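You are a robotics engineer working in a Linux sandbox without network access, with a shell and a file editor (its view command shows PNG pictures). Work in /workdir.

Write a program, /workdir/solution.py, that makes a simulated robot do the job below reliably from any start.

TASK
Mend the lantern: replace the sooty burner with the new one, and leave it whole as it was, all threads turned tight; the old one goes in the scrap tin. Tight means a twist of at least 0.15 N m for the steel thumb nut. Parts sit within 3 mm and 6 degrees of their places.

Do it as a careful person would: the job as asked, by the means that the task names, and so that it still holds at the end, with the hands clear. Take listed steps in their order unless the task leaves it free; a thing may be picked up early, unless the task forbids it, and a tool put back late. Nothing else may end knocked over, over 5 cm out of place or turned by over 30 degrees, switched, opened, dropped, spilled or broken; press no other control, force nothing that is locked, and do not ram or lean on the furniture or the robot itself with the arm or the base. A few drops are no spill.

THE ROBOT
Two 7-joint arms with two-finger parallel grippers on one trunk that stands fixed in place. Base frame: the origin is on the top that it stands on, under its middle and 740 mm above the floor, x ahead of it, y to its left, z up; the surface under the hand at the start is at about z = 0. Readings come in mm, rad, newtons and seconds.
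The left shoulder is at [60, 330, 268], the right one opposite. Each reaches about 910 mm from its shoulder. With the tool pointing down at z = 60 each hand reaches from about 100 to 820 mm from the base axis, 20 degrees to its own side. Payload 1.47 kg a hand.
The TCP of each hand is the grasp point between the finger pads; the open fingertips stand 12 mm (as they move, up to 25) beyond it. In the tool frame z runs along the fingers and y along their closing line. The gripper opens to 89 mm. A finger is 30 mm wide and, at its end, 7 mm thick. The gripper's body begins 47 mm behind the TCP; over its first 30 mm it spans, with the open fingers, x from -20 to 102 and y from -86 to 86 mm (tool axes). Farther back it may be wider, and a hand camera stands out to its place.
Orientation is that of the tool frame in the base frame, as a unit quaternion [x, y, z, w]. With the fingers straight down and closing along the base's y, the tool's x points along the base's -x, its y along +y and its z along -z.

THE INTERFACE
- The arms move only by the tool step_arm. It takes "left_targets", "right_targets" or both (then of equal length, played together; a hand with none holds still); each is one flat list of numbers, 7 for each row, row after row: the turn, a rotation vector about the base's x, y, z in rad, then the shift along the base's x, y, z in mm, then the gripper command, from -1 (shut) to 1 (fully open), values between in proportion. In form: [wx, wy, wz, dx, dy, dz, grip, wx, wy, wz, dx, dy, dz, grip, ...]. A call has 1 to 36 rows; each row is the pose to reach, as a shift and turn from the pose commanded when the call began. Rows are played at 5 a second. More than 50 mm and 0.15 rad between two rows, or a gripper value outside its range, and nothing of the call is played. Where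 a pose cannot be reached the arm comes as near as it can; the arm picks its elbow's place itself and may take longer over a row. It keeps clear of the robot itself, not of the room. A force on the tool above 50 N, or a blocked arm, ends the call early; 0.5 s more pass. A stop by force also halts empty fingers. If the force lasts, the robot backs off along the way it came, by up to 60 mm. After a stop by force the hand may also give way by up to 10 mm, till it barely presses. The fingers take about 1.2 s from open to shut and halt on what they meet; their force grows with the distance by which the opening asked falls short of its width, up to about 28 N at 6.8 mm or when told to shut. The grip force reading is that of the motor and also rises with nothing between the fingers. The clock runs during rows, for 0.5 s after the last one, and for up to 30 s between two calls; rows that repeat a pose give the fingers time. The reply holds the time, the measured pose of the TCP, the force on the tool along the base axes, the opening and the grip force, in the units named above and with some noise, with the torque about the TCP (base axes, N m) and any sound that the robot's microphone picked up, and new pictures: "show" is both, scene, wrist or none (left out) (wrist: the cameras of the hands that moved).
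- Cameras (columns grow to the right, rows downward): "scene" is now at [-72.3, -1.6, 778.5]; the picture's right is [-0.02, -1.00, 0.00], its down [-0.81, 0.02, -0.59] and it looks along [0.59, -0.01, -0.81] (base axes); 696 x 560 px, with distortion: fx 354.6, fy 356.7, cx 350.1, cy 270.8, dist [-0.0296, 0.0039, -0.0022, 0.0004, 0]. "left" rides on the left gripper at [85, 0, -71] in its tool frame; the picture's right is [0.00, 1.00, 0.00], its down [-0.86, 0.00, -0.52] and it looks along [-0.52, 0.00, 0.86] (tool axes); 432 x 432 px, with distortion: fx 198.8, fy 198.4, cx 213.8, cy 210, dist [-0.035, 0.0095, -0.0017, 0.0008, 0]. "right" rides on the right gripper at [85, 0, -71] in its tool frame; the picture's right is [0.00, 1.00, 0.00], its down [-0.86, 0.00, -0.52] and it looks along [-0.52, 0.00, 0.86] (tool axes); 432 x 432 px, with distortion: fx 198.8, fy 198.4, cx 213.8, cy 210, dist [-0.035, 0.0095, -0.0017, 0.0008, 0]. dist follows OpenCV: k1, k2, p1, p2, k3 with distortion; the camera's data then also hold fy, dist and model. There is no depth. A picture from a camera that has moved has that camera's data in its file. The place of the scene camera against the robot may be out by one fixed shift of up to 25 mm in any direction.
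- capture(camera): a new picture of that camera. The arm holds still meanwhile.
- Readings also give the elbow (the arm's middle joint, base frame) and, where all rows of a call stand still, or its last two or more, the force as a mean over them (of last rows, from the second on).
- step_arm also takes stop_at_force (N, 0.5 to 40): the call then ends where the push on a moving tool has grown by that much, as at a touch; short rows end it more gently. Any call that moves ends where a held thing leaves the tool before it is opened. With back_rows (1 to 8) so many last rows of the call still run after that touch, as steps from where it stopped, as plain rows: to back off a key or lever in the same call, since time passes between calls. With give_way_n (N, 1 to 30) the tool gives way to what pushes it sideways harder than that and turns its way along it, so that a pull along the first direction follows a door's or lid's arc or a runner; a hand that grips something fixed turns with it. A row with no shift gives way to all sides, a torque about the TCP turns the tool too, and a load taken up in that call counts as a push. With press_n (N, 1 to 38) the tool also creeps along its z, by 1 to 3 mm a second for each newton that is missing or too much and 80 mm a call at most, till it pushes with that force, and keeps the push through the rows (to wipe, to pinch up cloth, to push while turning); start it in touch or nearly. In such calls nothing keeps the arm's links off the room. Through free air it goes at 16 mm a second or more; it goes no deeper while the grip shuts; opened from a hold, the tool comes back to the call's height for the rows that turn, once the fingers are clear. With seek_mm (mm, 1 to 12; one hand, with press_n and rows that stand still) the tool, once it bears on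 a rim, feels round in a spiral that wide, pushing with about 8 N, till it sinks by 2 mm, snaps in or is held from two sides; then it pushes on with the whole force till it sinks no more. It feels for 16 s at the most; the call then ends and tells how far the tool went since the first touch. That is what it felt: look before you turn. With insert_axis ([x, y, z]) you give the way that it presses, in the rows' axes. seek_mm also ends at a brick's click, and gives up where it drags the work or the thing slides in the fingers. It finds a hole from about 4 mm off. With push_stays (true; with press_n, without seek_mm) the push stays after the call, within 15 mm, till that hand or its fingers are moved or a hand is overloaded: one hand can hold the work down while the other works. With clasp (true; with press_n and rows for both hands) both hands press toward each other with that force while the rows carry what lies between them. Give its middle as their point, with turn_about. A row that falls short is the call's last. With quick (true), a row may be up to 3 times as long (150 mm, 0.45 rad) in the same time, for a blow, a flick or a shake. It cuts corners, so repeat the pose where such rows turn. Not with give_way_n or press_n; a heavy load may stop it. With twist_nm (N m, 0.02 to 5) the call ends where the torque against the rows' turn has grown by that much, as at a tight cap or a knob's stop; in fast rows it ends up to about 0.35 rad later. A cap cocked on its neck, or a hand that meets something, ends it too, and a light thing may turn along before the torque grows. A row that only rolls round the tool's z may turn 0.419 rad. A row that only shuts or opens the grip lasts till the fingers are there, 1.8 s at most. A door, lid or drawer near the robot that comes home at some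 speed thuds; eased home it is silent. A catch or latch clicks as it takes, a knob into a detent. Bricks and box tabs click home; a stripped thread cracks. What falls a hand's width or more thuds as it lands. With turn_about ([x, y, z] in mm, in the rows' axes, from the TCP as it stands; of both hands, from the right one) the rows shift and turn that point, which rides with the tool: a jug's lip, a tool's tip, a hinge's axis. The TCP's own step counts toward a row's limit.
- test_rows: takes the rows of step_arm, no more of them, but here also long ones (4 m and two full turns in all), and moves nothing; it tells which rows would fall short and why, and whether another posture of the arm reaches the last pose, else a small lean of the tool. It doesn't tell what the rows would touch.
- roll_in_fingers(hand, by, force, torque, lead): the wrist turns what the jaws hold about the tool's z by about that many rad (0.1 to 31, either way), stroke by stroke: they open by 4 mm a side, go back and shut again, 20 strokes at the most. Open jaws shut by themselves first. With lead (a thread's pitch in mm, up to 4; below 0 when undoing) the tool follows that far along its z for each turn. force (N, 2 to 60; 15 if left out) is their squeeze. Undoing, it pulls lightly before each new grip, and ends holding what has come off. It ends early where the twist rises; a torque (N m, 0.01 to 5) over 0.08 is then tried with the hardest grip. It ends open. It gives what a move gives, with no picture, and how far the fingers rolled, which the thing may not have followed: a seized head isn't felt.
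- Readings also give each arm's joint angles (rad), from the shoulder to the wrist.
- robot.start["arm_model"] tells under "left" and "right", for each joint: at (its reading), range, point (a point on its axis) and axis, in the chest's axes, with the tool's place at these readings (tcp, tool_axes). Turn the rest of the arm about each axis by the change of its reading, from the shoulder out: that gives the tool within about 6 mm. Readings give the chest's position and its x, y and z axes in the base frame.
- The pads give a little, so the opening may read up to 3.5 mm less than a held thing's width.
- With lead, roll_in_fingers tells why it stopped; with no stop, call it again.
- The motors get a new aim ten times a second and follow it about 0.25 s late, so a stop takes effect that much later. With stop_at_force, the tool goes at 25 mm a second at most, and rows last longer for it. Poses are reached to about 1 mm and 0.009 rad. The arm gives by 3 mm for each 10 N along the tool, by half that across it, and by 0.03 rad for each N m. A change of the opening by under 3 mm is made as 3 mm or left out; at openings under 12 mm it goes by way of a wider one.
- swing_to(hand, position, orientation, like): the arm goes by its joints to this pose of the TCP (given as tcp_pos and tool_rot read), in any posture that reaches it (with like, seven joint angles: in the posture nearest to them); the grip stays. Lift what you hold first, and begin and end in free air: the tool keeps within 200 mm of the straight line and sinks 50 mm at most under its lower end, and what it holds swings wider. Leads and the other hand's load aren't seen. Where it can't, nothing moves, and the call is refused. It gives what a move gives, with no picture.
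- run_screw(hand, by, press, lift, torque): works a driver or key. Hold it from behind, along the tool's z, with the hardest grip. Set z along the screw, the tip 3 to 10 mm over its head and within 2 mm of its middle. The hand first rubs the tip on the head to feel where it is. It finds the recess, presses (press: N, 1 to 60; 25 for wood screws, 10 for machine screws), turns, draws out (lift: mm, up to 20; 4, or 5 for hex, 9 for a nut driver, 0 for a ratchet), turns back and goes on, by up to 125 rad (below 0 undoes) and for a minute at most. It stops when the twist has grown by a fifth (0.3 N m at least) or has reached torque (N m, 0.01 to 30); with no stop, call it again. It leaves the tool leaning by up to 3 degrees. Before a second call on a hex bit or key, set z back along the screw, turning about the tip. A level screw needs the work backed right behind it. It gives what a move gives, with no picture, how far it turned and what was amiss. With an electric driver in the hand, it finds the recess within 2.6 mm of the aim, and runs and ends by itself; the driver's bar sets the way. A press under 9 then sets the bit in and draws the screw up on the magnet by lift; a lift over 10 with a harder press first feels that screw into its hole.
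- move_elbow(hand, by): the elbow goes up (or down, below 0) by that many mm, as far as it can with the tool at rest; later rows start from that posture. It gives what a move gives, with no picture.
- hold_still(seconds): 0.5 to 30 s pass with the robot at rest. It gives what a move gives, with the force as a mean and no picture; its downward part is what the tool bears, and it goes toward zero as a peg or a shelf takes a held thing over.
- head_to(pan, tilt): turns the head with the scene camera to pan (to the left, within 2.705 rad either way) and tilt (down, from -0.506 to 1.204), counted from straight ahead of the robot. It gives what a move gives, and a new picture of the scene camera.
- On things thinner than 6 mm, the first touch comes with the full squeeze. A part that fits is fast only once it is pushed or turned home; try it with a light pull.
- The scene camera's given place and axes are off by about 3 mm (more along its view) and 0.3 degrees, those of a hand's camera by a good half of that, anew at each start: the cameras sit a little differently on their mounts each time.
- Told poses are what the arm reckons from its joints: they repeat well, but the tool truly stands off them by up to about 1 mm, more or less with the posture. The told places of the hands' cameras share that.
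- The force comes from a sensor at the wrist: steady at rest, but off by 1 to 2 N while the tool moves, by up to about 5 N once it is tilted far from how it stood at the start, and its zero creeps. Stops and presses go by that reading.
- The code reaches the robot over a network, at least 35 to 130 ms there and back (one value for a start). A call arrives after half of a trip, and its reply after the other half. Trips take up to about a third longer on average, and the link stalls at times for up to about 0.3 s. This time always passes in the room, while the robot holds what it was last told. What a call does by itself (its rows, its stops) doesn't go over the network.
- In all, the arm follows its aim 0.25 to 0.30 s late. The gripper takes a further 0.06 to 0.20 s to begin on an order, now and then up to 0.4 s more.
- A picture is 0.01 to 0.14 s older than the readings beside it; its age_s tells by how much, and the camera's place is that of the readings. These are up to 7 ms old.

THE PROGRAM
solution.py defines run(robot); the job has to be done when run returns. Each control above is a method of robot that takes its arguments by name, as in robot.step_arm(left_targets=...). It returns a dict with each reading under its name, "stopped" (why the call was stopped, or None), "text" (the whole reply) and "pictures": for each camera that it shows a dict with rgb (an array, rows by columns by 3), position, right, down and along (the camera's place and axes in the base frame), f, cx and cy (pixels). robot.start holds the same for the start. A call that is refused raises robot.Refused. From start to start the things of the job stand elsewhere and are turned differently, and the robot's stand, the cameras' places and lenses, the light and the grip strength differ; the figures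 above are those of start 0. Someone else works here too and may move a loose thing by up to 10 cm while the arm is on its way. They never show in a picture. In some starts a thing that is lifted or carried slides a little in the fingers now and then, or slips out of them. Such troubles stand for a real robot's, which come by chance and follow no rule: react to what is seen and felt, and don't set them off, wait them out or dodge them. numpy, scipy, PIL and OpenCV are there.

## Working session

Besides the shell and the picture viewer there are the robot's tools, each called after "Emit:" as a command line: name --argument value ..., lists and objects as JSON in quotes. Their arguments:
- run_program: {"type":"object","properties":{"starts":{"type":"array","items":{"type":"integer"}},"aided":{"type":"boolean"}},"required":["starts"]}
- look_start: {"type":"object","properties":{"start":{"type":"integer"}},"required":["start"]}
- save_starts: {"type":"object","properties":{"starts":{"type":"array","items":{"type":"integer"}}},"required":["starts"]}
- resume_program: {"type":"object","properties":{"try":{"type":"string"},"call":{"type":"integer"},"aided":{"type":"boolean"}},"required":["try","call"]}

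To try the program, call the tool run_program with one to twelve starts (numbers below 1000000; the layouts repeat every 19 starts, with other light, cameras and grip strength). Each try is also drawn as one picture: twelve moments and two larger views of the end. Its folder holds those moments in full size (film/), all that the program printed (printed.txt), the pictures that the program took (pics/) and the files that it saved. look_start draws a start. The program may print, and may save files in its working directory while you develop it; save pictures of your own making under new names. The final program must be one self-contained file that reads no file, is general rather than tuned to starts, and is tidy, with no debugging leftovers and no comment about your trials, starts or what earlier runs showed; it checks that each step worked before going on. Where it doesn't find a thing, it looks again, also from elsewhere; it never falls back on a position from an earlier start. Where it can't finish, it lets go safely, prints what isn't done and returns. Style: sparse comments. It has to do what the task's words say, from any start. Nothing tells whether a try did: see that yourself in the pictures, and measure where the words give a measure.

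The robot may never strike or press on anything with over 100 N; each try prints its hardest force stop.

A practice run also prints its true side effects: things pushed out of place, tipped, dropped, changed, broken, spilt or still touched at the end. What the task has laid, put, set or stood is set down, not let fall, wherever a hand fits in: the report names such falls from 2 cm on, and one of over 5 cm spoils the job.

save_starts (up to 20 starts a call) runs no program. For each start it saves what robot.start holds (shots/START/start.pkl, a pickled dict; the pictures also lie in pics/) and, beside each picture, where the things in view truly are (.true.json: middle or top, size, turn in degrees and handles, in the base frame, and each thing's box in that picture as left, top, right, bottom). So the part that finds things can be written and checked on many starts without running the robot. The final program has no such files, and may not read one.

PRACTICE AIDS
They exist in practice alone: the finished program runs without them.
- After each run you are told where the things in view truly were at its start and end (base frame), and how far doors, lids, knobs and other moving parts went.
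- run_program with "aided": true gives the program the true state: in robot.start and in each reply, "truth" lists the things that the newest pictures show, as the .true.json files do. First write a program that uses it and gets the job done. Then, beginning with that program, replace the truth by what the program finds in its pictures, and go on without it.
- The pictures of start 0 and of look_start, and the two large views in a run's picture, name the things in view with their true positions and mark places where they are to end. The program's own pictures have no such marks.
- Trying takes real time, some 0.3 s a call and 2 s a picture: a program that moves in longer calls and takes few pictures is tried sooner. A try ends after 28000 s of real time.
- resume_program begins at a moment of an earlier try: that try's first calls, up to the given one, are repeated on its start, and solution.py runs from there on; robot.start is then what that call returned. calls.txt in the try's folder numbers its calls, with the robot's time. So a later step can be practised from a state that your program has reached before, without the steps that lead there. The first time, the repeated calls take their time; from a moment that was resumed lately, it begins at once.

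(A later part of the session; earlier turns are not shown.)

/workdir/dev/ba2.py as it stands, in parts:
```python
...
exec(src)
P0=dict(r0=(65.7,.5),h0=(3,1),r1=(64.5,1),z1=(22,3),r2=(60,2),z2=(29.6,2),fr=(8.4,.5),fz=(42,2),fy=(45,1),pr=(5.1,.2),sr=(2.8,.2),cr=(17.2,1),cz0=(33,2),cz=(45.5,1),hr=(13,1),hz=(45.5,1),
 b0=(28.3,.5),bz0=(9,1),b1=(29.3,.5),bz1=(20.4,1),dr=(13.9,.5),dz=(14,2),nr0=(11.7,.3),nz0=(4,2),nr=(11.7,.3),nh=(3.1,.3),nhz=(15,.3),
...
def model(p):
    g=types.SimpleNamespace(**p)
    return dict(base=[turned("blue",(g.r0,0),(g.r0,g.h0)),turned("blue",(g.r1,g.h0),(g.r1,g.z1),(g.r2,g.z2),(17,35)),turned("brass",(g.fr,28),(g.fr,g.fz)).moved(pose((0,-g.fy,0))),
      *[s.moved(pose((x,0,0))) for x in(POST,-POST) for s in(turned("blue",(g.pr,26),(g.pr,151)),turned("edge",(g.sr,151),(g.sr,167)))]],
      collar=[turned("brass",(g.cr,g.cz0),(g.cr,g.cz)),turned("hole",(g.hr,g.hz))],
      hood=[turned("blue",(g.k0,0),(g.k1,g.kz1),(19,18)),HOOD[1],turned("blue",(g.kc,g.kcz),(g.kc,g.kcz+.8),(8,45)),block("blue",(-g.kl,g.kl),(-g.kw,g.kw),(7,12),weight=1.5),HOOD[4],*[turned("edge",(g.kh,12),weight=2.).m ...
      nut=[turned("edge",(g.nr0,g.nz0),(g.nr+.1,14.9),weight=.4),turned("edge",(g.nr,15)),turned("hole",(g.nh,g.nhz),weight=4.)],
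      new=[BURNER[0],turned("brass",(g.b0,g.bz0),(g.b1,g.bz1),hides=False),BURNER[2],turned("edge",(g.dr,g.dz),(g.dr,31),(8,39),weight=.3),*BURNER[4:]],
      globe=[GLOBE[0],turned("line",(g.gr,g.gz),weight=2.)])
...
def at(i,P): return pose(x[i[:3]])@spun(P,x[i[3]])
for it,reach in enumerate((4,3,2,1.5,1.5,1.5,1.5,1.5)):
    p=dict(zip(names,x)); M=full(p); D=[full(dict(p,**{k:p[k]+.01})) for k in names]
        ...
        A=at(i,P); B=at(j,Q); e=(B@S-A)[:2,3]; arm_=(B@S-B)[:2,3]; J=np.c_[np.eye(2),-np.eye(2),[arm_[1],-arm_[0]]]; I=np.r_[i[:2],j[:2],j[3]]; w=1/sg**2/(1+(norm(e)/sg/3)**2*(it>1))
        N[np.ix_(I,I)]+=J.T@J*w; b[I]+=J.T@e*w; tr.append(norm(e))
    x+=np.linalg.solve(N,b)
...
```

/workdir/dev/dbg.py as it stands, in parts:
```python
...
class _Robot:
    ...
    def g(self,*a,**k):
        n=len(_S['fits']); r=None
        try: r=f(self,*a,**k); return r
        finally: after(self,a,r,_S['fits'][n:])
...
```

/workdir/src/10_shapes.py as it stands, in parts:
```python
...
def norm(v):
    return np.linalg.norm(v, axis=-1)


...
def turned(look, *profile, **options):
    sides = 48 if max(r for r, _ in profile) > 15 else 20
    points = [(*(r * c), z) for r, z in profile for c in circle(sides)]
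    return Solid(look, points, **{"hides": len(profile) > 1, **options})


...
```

```bash
cd /workdir && python - <<'E'
s=open('dev/ba2.py').read()
s=s.replace("r0=(65.7,.5),h0=(3,1),r1=(64.5,1),z1=(22,3),r2=(60,2),z2=(29.6,2)","r0=(65.9,.5),h0=(3.5,1),r1=(63.5,1),z1=(22,3),r2=(59,2),z2=(29,2)")
s=s.replace('turned("blue",(g.r0,0),(g.r0,g.h0)),turned("blue",(g.r1,g.h0),(g.r1,g.z1),','turned("blue",(g.r0,0),(g.r0,g.h0),(g.r1,g.z1),').replace('(g.hr,g.hz)','(g.hr,g.cz)')
s=s.replace("N[np.ix_(I,I)]+=J.T@J*w; b[I]+=J.T@e*w; tr.append(norm(e))","""
        if norm((Q@S-P)[:2,3])>3.5: continue
        N[np.ix_(I,I)]+=J.T@J*w; b[I]+=J.T@e*w; tr.append(norm(e))""").replace("(4,3,2,1.5,1.5,1.5,1.5,1.5)","(4,3,2,2)+(1.5,)*10")
open('dev/ba2.py','w').write(s)
E
time python dev/ba2.py 025_start0 025_start3 025_start17 025_start11 | tail -12
```

```text
11 {'hood': 0.354, 'base': 0.262, 'nut': 0.256, 'globe': 0.518, 'new': 0.416, 'bare': 0.336} 0.15
12 {'hood': 0.354, 'base': 0.262, 'nut': 0.257, 'globe': 0.517, 'new': 0.415, 'bare': 0.335} 0.15
13 {'hood': 0.354, 'base': 0.261, 'nut': 0.256, 'globe': 0.517, 'new': 0.416, 'bare': 0.335} 0.15
r0=65.96(+0.1±0.08) h0=3.70(+0.2±0.58) r1=63.04(-0.5±0.11) z1=23.87(+1.9±0.37) r2=59.25(+0.2±1.19) z2=29.21(+0.2±1.52) fr=8.46(+0.1±0.13) fz=41.24(-0.8±0.59) fy=44.92(-0.1±0.14) pr=5.36(+0.3±0.03) sr=2.85(+0.0±0.03) cr=17.47(+0.3±0.30) cz0=33.00(+0.0±2.00) cz=45.33(-0.2±0.72) hr=13.50(+0.5±0.25) hz=45.50(+0.0±1.00) b0=28.25(-0.0±0.15) bz0=9.67(+0.7±0.41) b1=29.35(+0.0±0.09) bz1=21.20(+0.8±0.21) dr=13.95(+0.1±0.17) dz=14.28(+0.3±0.53) nr0=11.65(-0.1±0.12) nz0=3.62(-0.4±0.26) nr=12.02(+0.3±0.03) nh=3.21(+0.1±0.03) nhz=14.96(-0.0±0.05) k0=29.83(+0.3±0.06) k1=30.42(+0.2±0.06) kz1=11.92(-0.1±0.32) kc=25.90(-0.1±0.03) kcz=36.55(+0.0±0.09) kl=61.67(-0.1±0.06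) kw=7.96(-0.0±0.03) kh=3.63(-0.2±0.05) gr=23.63(+0.1±0.04) gz=100.49(+0.2±0.14)
('025_start0', 'right') [1.22 0.4  0.94] [-0.07  0.06  0.04] fingers [1.23 0.51 0.9 ] [0.   0.05 0.03] lvl [0.02] bias [-0.07]
('025_start0', 'left') [ 0.78 -0.48 -2.06] [-0.17  0.08  0.01] fingers [ 0.85 -0.1  -2.21] [-0.01  0.02 -0.01] lvl [-0.34] bias [-0.11]
('025_start3', 'right') [-1.31  0.99 -2.44] [-0.07  0.08  0.1 ] fingers [-1.13  1.   -2.46] [-0.04 -0.01  0.07] lvl [0.21] bias [-0.06]
('025_start3', 'left') [-0.7  -1.09 -2.51] [-0.16  0.23 -0.35] fingers [ 0.13 -0.76 -2.64] [-0.   -0.   -0.05] lvl [-0.13] bias [-0.17]
('025_start17', 'right') [ 0.58  0.31 -0.1 ] [0.01 0.1  0.01] fingers [ 0.69  0.32 -0.01] [-0.    0.02  0.  ] lvl [0.12] bias [-0.1]
('025_start17', 'left') [-0.24  0.74  3.57] [ 0.02 -0.    0.05] fingers [-0.24  0.74  3.57] [ 0.02 -0.    0.05] lvl [0.] bias [0.]
('025_start11', 'left') [-1.86  1.2   1.75] [-0.01  0.31 -0.15] fingers [-1.    1.08  1.57] [-0.01 -0.02  0.02] lvl [-0.15] bias [-0.11]
('025_start11', 'right') [-0.13  1.08 -1.29] [-0.14  0.11  0.08] fingers [ 0.02  1.3  -1.4 ] [-0.04  0.01  0.01] lvl [-0.19] bias [-0.12]
real	0m36.753s
user	0m42.123s
sys	0m1.158s
```

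View /tmp/o.png

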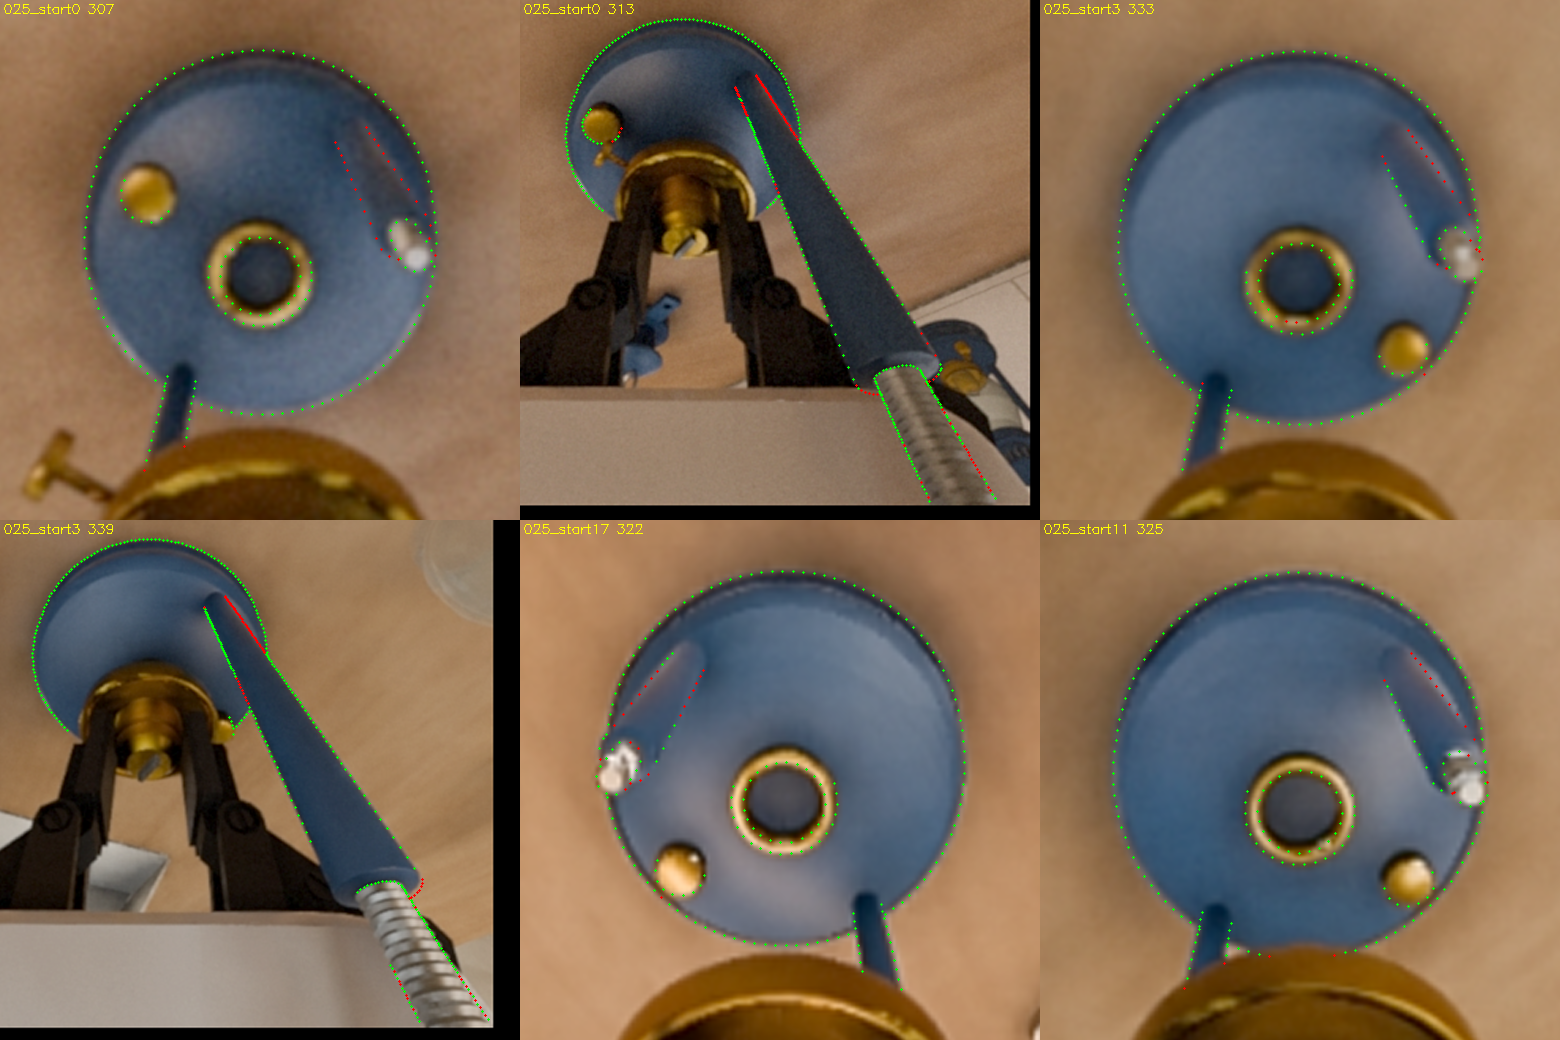

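```bash
cd /workdir && n=$(grep -n "WRENCH first thumb nut -1" runs/025_start17/log.txt | head -1 | cut -d: -f1); sed -n "$((n-52)),$((n-14))p" runs/025_start17/log.txt | cut -c1-135; echo; n=$(grep -n "WRENCH second thumb nut 1" runs/025_start17/log.txt | head -1 | cut -d: -f1); sed -n "$((n-28)),$((n+3))p" runs/025_start17/log.txt | cut -c1-135
```

```text
443 742.0 step_ r targets=6 -> [452.5, -84.0, 184.9] y47.0 F [-0.5, 0.0, -0.5] T 0.03 w 22.4  
444 748.0 step_ r targets=27 wist_nm=0.08 -> [452.5, -84.2, 184.6] y-43.3 F [-0.4, -0.8, -0.2] T 0.02 w 22.4  
445 750.8 step_ r targets=6 -> [452.5, -83.7, 184.6] y46.7 F [-0.3, -0.5, -0.3] T 0.03 w 22.4  
446 756.8 step_ r targets=27 wist_nm=0.08 -> [452.6, -84.2, 184.3] y-43.1 F [-0.4, -0.6, -0.4] T 0.0 w 22.4  
447 760.0 step_ r targets=6 -> [452.3, -83.8, 184.5] y47.0 F [-0.7, -0.3, -0.7] T 0.04 w 22.4  
448 766.3 step_ r targets=27 wist_nm=0.08 -> [452.3, -84.0, 184.2] y-41.7 F [-0.2, -0.4, -0.2] T -0.05 w 22.4  stopped in row 27 (right
449 769.3 step_ r targets=5 -> [452.3, -83.9, 186.2] y17.1 F [-0.2, -0.3, 0.0] T 0.04 w 23.8  
450 771.5 step_ r targets=3 -> [452.3, -83.7, 186.1] y32.2 F [0.0, -0.4, -0.6] T 0.04 w 23.8  
451 773.2 step_ r targets=3 -> [451.8, -83.9, 185.8] y46.9 F [-1.1, -0.3, -0.6] T 0.08 w 22.1  
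452 774.2 step_ r targets=1 -> [451.9, -83.9, 185.8] y46.9 F [-0.2, -0.6, -0.7] T 0.02 w 28.4  
453 775.4 hold_ r seconds=0.6 -> [451.8, -83.9, 185.8] y46.9 F [-0.2, -0.3, -0.5] T 0.02 w 28.4  
454 777.2 step_ r targets=3 -> [451.6, -83.7, 186.8] y46.9 F [-0.1, -0.9, -0.3] T 0.02 w 22.1  
455 778.3 hold_ r seconds=0.6 -> [451.6, -83.7, 186.8] y46.9 F [-0.1, -0.9, -0.2] T 0.02 w 22.1  
456 779.1 step_ r targets=1 -> [451.6, -83.7, 186.7] y44.0 F [-1.8, -1.9, 3.1] T 0.15 w 22.1  
457 780.2 hold_ r seconds=0.6 -> [451.6, -83.7, 186.7] y43.9 F [-1.8, -1.7, 3.3] T 0.09 w 22.1  
458 781.0 step_ r targets=1 -> [451.7, -83.5, 186.7] y41.2 F [-2.9, -1.0, 3.6] T 0.13 w 22.1  
459 782.1 hold_ r seconds=0.6 -> [451.7, -83.5, 186.7] y41.0 F [-2.9, -1.0, 3.6] T 0.11 w 22.1  
460 782.9 step_ r targets=1 -> [451.8, -83.3, 186.7] y38.4 F [-3.6, -2.1, 6.4] T 0.23 w 22.4  
461 784.1 hold_ r seconds=0.6 -> [452.2, -83.4, 186.8] y38.1 F [-3.5, -1.3, 5.4] T 0.14 w 22.4  
462 784.9 step_ r targets=1 -> [452.1, -83.4, 186.8] y35.5 F [-1.6, 0.5, 3.0] T 0.22 w 22.4  
463 786.0 hold_ r seconds=0.6 -> [452.1, -83.4, 186.8] y35.3 F [-1.7, 0.8, 3.0] T 0.14 w 22.4  
464 786.8 step_ r targets=1 -> [452.3, -83.2, 186.8] y32.4 F [-0.5, -0.4, 4.2] T 0.28 w 22.4  
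465 788.0 hold_ r seconds=0.6 -> [452.3, -83.2, 186.8] y32.2 F [-0.8, -0.4, 3.9] T 0.17 w 22.4  
466 788.7 step_ r targets=1 -> [452.5, -82.9, 186.7] y29.5 F [0.1, 0.1, 3.9] T 0.29 w 22.4  
467 789.9 hold_ r seconds=0.6 -> [452.5, -82.9, 186.7] y29.3 F [-0.4, 0.2, 3.9] T 0.19 w 22.4  
468 790.7 step_ r targets=1 -> [453.1, -82.5, 186.6] y26.5 F [1.0, 1.3, 3.3] T 0.21 w 22.4  
469 791.8 hold_ r seconds=0.6 -> [453.1, -82.5, 186.6] y26.3 F [0.6, 1.2, 3.3] T 0.14 w 22.4  
470 792.6 step_ r targets=1 -> [453.4, -82.8, 186.6] y23.3 F [0.7, 0.4, 3.4] T 0.25 w 22.4  
471 793.8 hold_ r seconds=0.6 -> [453.3, -82.8, 186.6] y23.2 F [0.9, 0.7, 3.7] T 0.15 w 22.4  
472 794.5 step_ r targets=1 -> [454.1, -83.1, 186.6] y20.5 F [0.0, 0.3, 5.2] T 0.25 w 22.4  
473 795.7 hold_ r seconds=0.6 -> [454.1, -83.2, 186.6] y20.4 F [0.2, 0.6, 5.6] T 0.15 w 22.4  
474 796.5 step_ r targets=1 -> [453.7, -83.3, 186.5] y17.4 F [1.1, 0.3, 3.4] T 0.19 w 22.4  
475 797.6 hold_ r seconds=0.6 -> [453.7, -83.3, 186.5] y17.2 F [1.0, 0.0, 3.4] T 0.13 w 22.4  
476 798.4 step_ r targets=1 -> [453.6, -83.3, 186.5] y14.5 F [-0.8, -1.1, 5.8] T 0.24 w 22.4  
477 799.8 hold_ r seconds=0.6 -> [453.6, -83.3, 186.5] y14.2 F [-0.5, -1.1, 6.2] T 0.16 w 22.4  
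478 800.5 step_ r targets=1 -> [454.5, -83.4, 186.5] y11.4 F [2.6, 1.0, 2.9] T 0.14 w 22.4  
479 801.7 hold_ r seconds=0.6 -> [454.5, -83.4, 186.5] y11.4 F [2.7, 0.6, 2.9] T 0.13 w 22.4  
480 802.5 step_ r targets=1 -> [454.1, -83.6, 186.4] y8.3 F [1.0, -0.2, 5.3] T 0.21 w 22.4  
481 803.7 hold_ r seconds=0.6 -> [454.1, -83.7, 186.4] y8.1 F [0.6, 0.0, 5.5] T 0.14 w 22.4  

149 capture {'camera': 'right'}
  CONFIRM lantern  (504.2 -79.7 -0.0 y179.6 t0.0) q0.79[-0.2, 0.2, -0.0] err(-0.8 1.3 -0.0 y-0) truetilt 0
  CONFIRM second thumb nut seated (556.0 -80.0 156.0 y179.6 t0.0) q0.97[0.2, -0.0, 0.0] err(-1.0 1.0 0.0 y0) truetilt 0
150 255.4 step_ r targets=1 -> [556.0, -79.9, 255.7] y-0.6 F [-0.5, -0.2, -0.7] T 0.01 w 32.3  
151 259.0 step_ r targets=15 t_force=4 -> [556.1, -79.6, 185.5] y-0.6 F [-0.2, -0.1, -0.5] T 0.01 w 32.3  
152 261.4 step_ r targets=4 -> [556.0, -80.0, 185.2] y-45.5 F [-0.7, -0.2, -0.4] T -0.03 w 24.1  
153 262.2 step_ r targets=27 wist_nm=0.1 -> [555.9, -79.9, 185.2] y-45.3 F [-0.3, -0.4, -0.2] T 0.17 w 24.1  stopped in row 2 (right ha
154 264.6 step_ r targets=4 -> [556.0, -80.4, 186.0] y-15.5 F [-0.6, -0.8, -0.4] T 0.0 w 22.8  
155 267.0 step_ r targets=3 -> [556.1, -80.3, 185.9] y-30.6 F [0.1, 0.5, -0.3] T 0.0 w 23.1  
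156 268.8 step_ r targets=3 -> [556.2, -80.3, 186.0] y-45.4 F [0.0, 0.1, 0.0] T 0.01 w 24.1  
157 269.7 step_ r targets=1 -> [556.2, -80.4, 185.8] y-45.4 F [-0.1, -0.1, -0.6] T 0.01 w 28.1  
158 270.9 hold_ r seconds=0.6 -> [556.2, -80.3, 185.9] y-45.4 F [-0.1, -0.1, -0.5] T 0.01 w 28.1  
159 273.3 step_ r targets=4 -> [556.5, -80.8, 185.9] y-15.3 F [-0.2, 0.2, -0.5] T 0.02 w 23.1  
160 274.4 hold_ r seconds=0.6 -> [556.5, -80.8, 185.9] y-15.4 F [-0.2, -0.7, -0.6] T -0.04 w 23.1  
161 275.2 step_ r targets=1 -> [556.3, -80.4, 185.9] y-12.9 F [1.2, -0.7, 1.1] T -0.12 w 23.1  
162 276.4 hold_ r seconds=0.6 -> [556.3, -80.4, 185.9] y-12.7 F [2.0, -0.7, 1.9] T -0.04 w 22.8  
163 277.2 step_ r targets=1 -> [556.3, -80.4, 185.9] y-9.8 F [-0.3, -1.6, 3.7] T -0.1 w 22.8  
164 278.4 hold_ r seconds=0.6 -> [556.3, -80.4, 185.9] y-9.6 F [0.4, -1.4, 3.9] T -0.05 w 22.8  
165 279.2 step_ r targets=1 -> [556.3, -80.4, 185.9] y-6.5 F [0.2, -1.8, 3.9] T -0.05 w 22.8  
166 280.3 hold_ r seconds=0.6 -> [556.3, -80.3, 185.9] y-6.5 F [0.4, -2.0, 3.9] T -0.02 w 22.8  
167 281.1 step_ r targets=1 -> [556.3, -80.3, 185.9] y-3.4 F [0.1, -1.5, 4.2] T -0.04 w 22.8  
168 282.2 hold_ r seconds=0.6 -> [556.2, -80.3, 185.9] y-3.4 F [0.2, -1.5, 4.1] T -0.03 w 22.8  
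169 283.0 step_ r targets=1 -> [556.2, -80.4, 185.7] y-0.6 F [-1.4, -1.7, 5.5] T -0.03 w 22.8  
170 284.2 hold_ r seconds=0.6 -> [556.2, -80.4, 185.7] y-0.6 F [-1.4, -2.2, 5.7] T -0.01 w 22.8  
171 285.0 step_ r targets=1 -> [556.2, -80.4, 185.7] y2.4 F [-0.2, -1.6, 3.9] T -0.01 w 22.8  
172 286.2 hold_ r seconds=0.6 -> [556.2, -80.4, 185.8] y2.4 F [-0.1, -1.9, 4.1] T -0.01 w 22.8  
173 286.9 step_ r targets=1 -> [556.2, -80.4, 185.8] y5.3 F [0.2, -2.1, 4.1] T -0.01 w 22.8  
174 288.1 hold_ r seconds=0.6 -> [556.2, -80.4, 185.8] y5.3 F [-0.1, -1.3, 4.1] T -0.01 w 22.8  
  WRENCH second thumb nut 1 0.060000000000000005
175 291.5 step_ r targets=5 -> [556.1, -80.5, 186.4] y-45.7 F [1.4, 0.3, -0.1] T -0.01 w 22.4  
176 292.9 step_ r targets=4 wist_nm=0.1 -> [556.0, -81.7, 186.8] y44.5 F [0.1, -1.2, -0.1] T 0.04 w 22.4  
177 295.9 step_ r targets=6 -> [556.1, -80.7, 186.2] y-45.6 F [-0.8, -0.3, -0.6] T 0.0 w 22.4  
```

```bash
cd /workdir && grep -l "left the tool" runs/*/log.txt runs/*/printed.txt 2>/dev/null; for f in $(grep -l "left the tool" runs/*/log.txt); do echo == $f; grep -n -B3 -A2 "left the tool" $f | cut -c1-230 | head -24; done
```

```text
runs/014_start35/log.txt
runs/014_start55/log.txt
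== runs/014_start35/log.txt
34-carry 73.2 w 27.6 tcp [379.8, -58.6, 169.7] rel (array([ -0.,  -1., -48.]), -163.0, 0) 
35-carry 75.7 w 27.6 tcp [379.1, 130.2, 190.0] rel (array([ -0.,  -2., -48.]), -163.0, 0) 
36-carry 77.8 w 27.6 tcp [379.2, 1.2, 210.1] rel (array([ -0.,  -1., -48.]), -163.0, 0) 
37:lower 79.0 w 0.0 tcp [391.3, 49.1, 149.9] rel (array([ 106.,   66., -150.]), -56.0, 140) stopped in row 2 (left hand): the held thing left the tool; the commanded pose is now the measured one
38-   >> heard: thud
39-lower 81.0 w 0.0 tcp [391.6, 46.3, 60.2] rel (array([ 80.,  59., -59.]), -37.0, 141) 
== runs/014_start55/log.txt
16-near 37.4 w 49.6 tcp [492.6, 94.9, 109.5] rel (array([   1.,   -1., -110.]), -136.0, 0) 
17-near 38.6 w 49.6 tcp [492.8, 94.2, 89.8] rel (array([  0.,  -1., -90.]), -136.0, 0) 
18-down 40.3 w 49.6 tcp [493.2, 94.4, 47.8] rel (array([ -0.,  -1., -48.]), -136.0, 0) 
19:lift 43.4 w 0.0 tcp [493.3, 94.7, 116.9] rel (array([ -11.,   -5., -117.]), -151.0, 5) stopped in row 5 (left hand): the held thing left the tool; the commanded pose is now the measured one
20-lost 44.6 w 51.2 tcp [493.0, 94.7, 166.8] rel (array([ -11.,   -7., -167.]), -147.0, 0) 
21-at [482.26783421  87.96797659   0.        ]
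```

```bash
cd /workdir && cut -c1-120 runs/014_start35/log.txt | head -40; cut -c1-120 runs/014_start55/log.txt | head -30; cat runs/025_start3/printed.txt; ls runs/025_start3; grep -h -E "GRIP.*q.*q" runs/025_*/log.txt | cut -c1-150
```

```text
at [390.85410197  49.2936609    0.        ]
over 4.9 w 49.9 tcp [391.5, 49.5, 259.7] rel (array([  -1.,   -0., -260.]), -162.0, 0) 
near 6.5 w 49.9 tcp [390.6, 50.0, 109.2] rel (array([   0.,   -1., -109.]), -162.0, 0) 
near 7.6 w 49.9 tcp [391.4, 49.5, 89.6] rel (array([ -1.,  -0., -90.]), -162.0, 0) 
down 9.1 w 49.9 tcp [390.8, 49.3, 47.9] rel (array([  0.,  -0., -48.]), -162.0, 0) 
lift 12.6 w 27.6 tcp [390.8, 49.1, 150.5] rel (array([  0.,  -1., -48.]), -162.0, 0) 
carry 13.9 w 27.6 tcp [379.9, 130.1, 149.9] rel (array([ -0.,   0., -48.]), -162.0, 0) 
carry 15.7 w 27.6 tcp [379.7, -61.0, 170.2] rel (array([  0.,   0., -48.]), -163.0, 0) 
carry 17.5 w 27.6 tcp [379.6, 130.2, 190.3] rel (array([  0.,  -1., -48.]), -163.0, 0) 
carry 19.6 w 27.6 tcp [380.3, 0.3, 209.5] rel (array([ -1.,  -0., -48.]), -163.0, 0) 
lower 21.5 w 27.6 tcp [391.0, 49.0, 149.8] rel (array([ -0.,  -1., -48.]), -163.0, 0) 
lower 22.6 w 27.6 tcp [391.3, 48.8, 59.8] rel (array([ -1.,  -1., -48.]), -163.0, 0) 
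put 24.9 w 27.6 tcp [391.6, 48.9, 47.9] rel (array([  0.,  -1., -48.]), -163.0, 0) stopped in row 8 (left hand): the for
at [390.85410197  49.2936609    0.        ]
over 32.6 w 49.6 tcp [390.5, 50.0, 260.2] rel (array([   1.,   -2., -260.]), -163.0, 0) 
near 34.3 w 49.6 tcp [391.7, 49.2, 110.0] rel (array([   0.,   -1., -110.]), -163.0, 0) 
near 35.4 w 49.6 tcp [391.5, 49.2, 89.9] rel (array([  0.,  -1., -90.]), -163.0, 0) 
down 36.8 w 49.6 tcp [391.5, 49.4, 48.3] rel (array([  0.,  -1., -48.]), -163.0, 0) 
lift 41.2 w 27.6 tcp [391.6, 48.2, 150.0] rel (array([ -1.,  -1., -48.]), -163.0, 0) 
carry 42.3 w 27.6 tcp [379.1, 130.8, 149.1] rel (array([ -0.,  -1., -48.]), -163.0, 0) 
carry 44.1 w 27.6 tcp [379.5, -59.8, 169.5] rel (array([  0.,  -1., -48.]), -163.0, 0) 
carry 45.8 w 27.6 tcp [378.9, 130.2, 189.3] rel (array([ -0.,  -1., -48.]), -163.0, 0) 
carry 47.9 w 27.6 tcp [379.7, 1.1, 210.4] rel (array([  0.,  -1., -48.]), -163.0, 0) 
lower 49.8 w 27.6 tcp [391.6, 48.7, 150.2] rel (array([  0.,  -1., -48.]), -163.0, 0) 
lower 50.9 w 27.6 tcp [391.7, 48.0, 60.3] rel (array([ -1.,  -1., -49.]), -163.0, 0) 
put 53.1 w 27.6 tcp [392.1, 47.8, 48.2] rel (array([ -0.,  -1., -48.]), -163.0, 0) stopped in row 8 (left hand): the for
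at [391.75423023  48.26217146   0.        ]
over 60.9 w 49.6 tcp [390.8, 49.8, 259.8] rel (array([   1.,   -3., -260.]), -163.0, 0) 
near 62.6 w 49.6 tcp [391.0, 48.5, 109.8] rel (array([   1.,   -1., -110.]), -163.0, 0) 
near 63.6 w 49.6 tcp [391.1, 48.6, 90.0] rel (array([  1.,  -1., -90.]), -163.0, 0) 
down 65.1 w 49.6 tcp [391.3, 48.3, 48.0] rel (array([  0.,  -1., -48.]), -163.0, 0) 
lift 68.8 w 27.6 tcp [391.3, 48.6, 149.9] rel (array([ -1.,  -1., -48.]), -163.0, 0) 
carry 70.7 w 27.6 tcp [379.5, 130.9, 150.0] rel (array([  0.,  -2., -48.]), -163.0, 0) 
carry 73.2 w 27.6 tcp [379.8, -58.6, 169.7] rel (array([ -0.,  -1., -48.]), -163.0, 0) 
carry 75.7 w 27.6 tcp [379.1, 130.2, 190.0] rel (array([ -0.,  -2., -48.]), -163.0, 0) 
carry 77.8 w 27.6 tcp [379.2, 1.2, 210.1] rel (array([ -0.,  -1., -48.]), -163.0, 0) 
lower 79.0 w 0.0 tcp [391.3, 49.1, 149.9] rel (array([ 106.,   66., -150.]), -56.0, 140) stopped in row 2 (left hand): t
   >> heard: thud
lower 81.0 w 0.0 tcp [391.6, 46.3, 60.2] rel (array([ 80.,  59., -59.]), -37.0, 141) 
put 83.2 w 0.0 tcp [391.5, 46.7, 44.5] rel (array([ 80.,  59., -44.]), -37.0, 141) 
at [493.16795022  93.6839612    0.        ]
over 4.5 w 50.0 tcp [493.6, 94.3, 260.3] rel (array([  -0.,   -1., -260.]), -136.0, 0) 
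near 6.3 w 50.0 tcp [493.4, 94.0, 109.7] rel (array([  -0.,   -0., -110.]), -136.0, 0) 
near 7.5 w 50.0 tcp [493.0, 94.0, 89.3] rel (array([  0.,  -0., -89.]), -136.0, 0) 
down 9.1 w 50.0 tcp [492.8, 94.0, 47.6] rel (array([  0.,  -0., -48.]), -136.0, 0) 
lift 12.9 w 28.0 tcp [493.3, 94.2, 149.8] rel (array([ -0.,   0., -48.]), -136.0, 0) 
carry 14.5 w 28.0 tcp [380.2, 130.0, 149.4] rel (array([ -0.,   1., -48.]), -136.0, 0) 
carry 16.3 w 28.0 tcp [380.5, -60.6, 170.4] rel (array([ -0.,   1., -48.]), -136.0, 0) 
carry 18.9 w 28.0 tcp [379.9, 130.0, 189.9] rel (array([  0.,   1., -48.]), -136.0, 0) 
carry 21.0 w 28.0 tcp [379.8, 0.7, 210.3] rel (array([  0.,  -0., -48.]), -136.0, 0) 
lower 23.4 w 28.0 tcp [493.2, 93.0, 149.7] rel (array([ -0.,   1., -48.]), -136.0, 0) 
lower 24.8 w 28.0 tcp [492.7, 93.3, 59.9] rel (array([  0.,   0., -48.]), -136.0, 0) 
put 27.2 w 28.0 tcp [493.2, 93.4, 47.9] rel (array([ -0.,   0., -48.]), -136.0, 0) stopped in row 8 (left hand): the for
at [493.16795022  93.6839612    0.        ]
over 35.6 w 49.6 tcp [493.5, 94.9, 259.9] rel (array([  -0.,   -1., -260.]), -136.0, 0) 
near 37.4 w 49.6 tcp [492.6, 94.9, 109.5] rel (array([   1.,   -1., -110.]), -136.0, 0) 
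near 38.6 w 49.6 tcp [492.8, 94.2, 89.8] rel (array([  0.,  -1., -90.]), -136.0, 0) 
down 40.3 w 49.6 tcp [493.2, 94.4, 47.8] rel (array([ -0.,  -1., -48.]), -136.0, 0) 
lift 43.4 w 0.0 tcp [493.3, 94.7, 116.9] rel (array([ -11.,   -5., -117.]), -151.0, 5) stopped in row 5 (left hand): the
lost 44.6 w 51.2 tcp [493.0, 94.7, 166.8] rel (array([ -11.,   -7., -167.]), -147.0, 0) 
at [482.26783421  87.96797659   0.        ]
over 46.2 w 50.0 tcp [481.9, 87.7, 260.2] rel (array([   0.,    0., -260.]), -147.0, 0) 
near 48.0 w 50.0 tcp [482.0, 87.7, 109.9] rel (array([   0.,    0., -110.]), -147.0, 0) 
near 49.2 w 50.0 tcp [482.1, 87.9, 89.3] rel (array([  0.,   0., -89.]), -147.0, 0) 
down 50.8 w 50.0 tcp [482.6, 88.0, 47.5] rel (array([ -0.,  -0., -48.]), -147.0, 0) 
lift 54.6 w 27.6 tcp [482.2, 88.2, 150.0] rel (array([  0.,  -0., -48.]), -147.0, 0) 
carry 56.2 w 27.6 tcp [380.3, 129.5, 149.3] rel (array([ -0.,   0., -47.]), -147.0, 0) 
carry 58.0 w 27.6 tcp [380.2, -60.1, 169.7] rel (array([  0.,   0., -48.]), -147.0, 0) 
carry 60.6 w 27.6 tcp [380.2, 129.3, 189.8] rel (array([  0.,  -0., -48.]), -147.0, 0) 
carry 62.8 w 27.6 tcp [380.0, -0.1, 209.8] rel (array([  0.,   0., -48.]), -147.0, 0) 
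[604] While trying to fit the first thumb nut: the lantern is not where it was
[604] While trying to fit the second thumb nut: neither hand can move the second thumb nut
[604] While trying to fit the second thumb nut: neither hand can move the second thumb nut
[604] While trying to fit the second thumb nut: neither hand can move the second thumb nut
[604] While trying to fit the second thumb nut: neither hand can move the second thumb nut
[604] While trying to fit the second thumb nut: neither hand can move the second thumb nut
[604] While trying to fit the second thumb nut: neither hand can move the second thumb nut
[604] Not done: fit the second thumb nut; stand the lantern where it stood; move the hands clear
calls.txt
film
film.png
log.txt
pics
printed.txt
rec.pkl
solution.py
  GRIP first thumb nut (485.6 124.7 70.3 y-151.4 t1.4) q0.95[-2.5, -0.1, -0.0] q0.98[-0.0, -0.1, -2.6] err(0.6 0.7 2.3 y0) truetilt 0
  GRIP hood (520.4 -85.1 63.6 y-151.6 t0.5) q0.73[2.1, 0.3, 0.0] q0.86[0.0, 0.2, 4.7] err(1.4 0.9 0.6 y0) truetilt 0
  GRIP first thumb nut (310.0 54.6 69.5 y58.1 t0.9) q0.94[-1.4, -0.2, -0.0] q0.95[-0.0, -0.2, -1.4] err(-0.0 -0.4 1.5 y0) truetilt 0
  GRIP sooty burner (83.9 78.6 72.4 y123.0 t0.8) q0.66[-2.2, 0.5, -0.0] q0.64[-0.3, -0.1, -3.7] err(-0.0 1.9 4.4 y-0) truetilt 0
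  GRIP first thumb nut (345.0 -119.7 69.4 y-91.5 t0.9) q0.99[-2.2, -0.4, -0.0] q0.99[-0.0, -0.4, -2.2] err(-1.0 1.3 1.4 y0) truetilt 0
  GRIP globe (589.9 -190.4 65.0 y-177.9 t0.0) q0.60[2.1, 0.6, -0.0] q0.75[-0.3, 0.0, 2.4] err(-0.1 -0.4 -0.0 y0) truetilt 0
  GRIP sooty burner (296.2 34.2 70.1 y113.4 t0.6) q0.87[-1.5, 0.4, -0.0] q0.88[-0.4, 0.1, -2.1] err(-0.3 1.6 2.1 y0) truetilt 0
```

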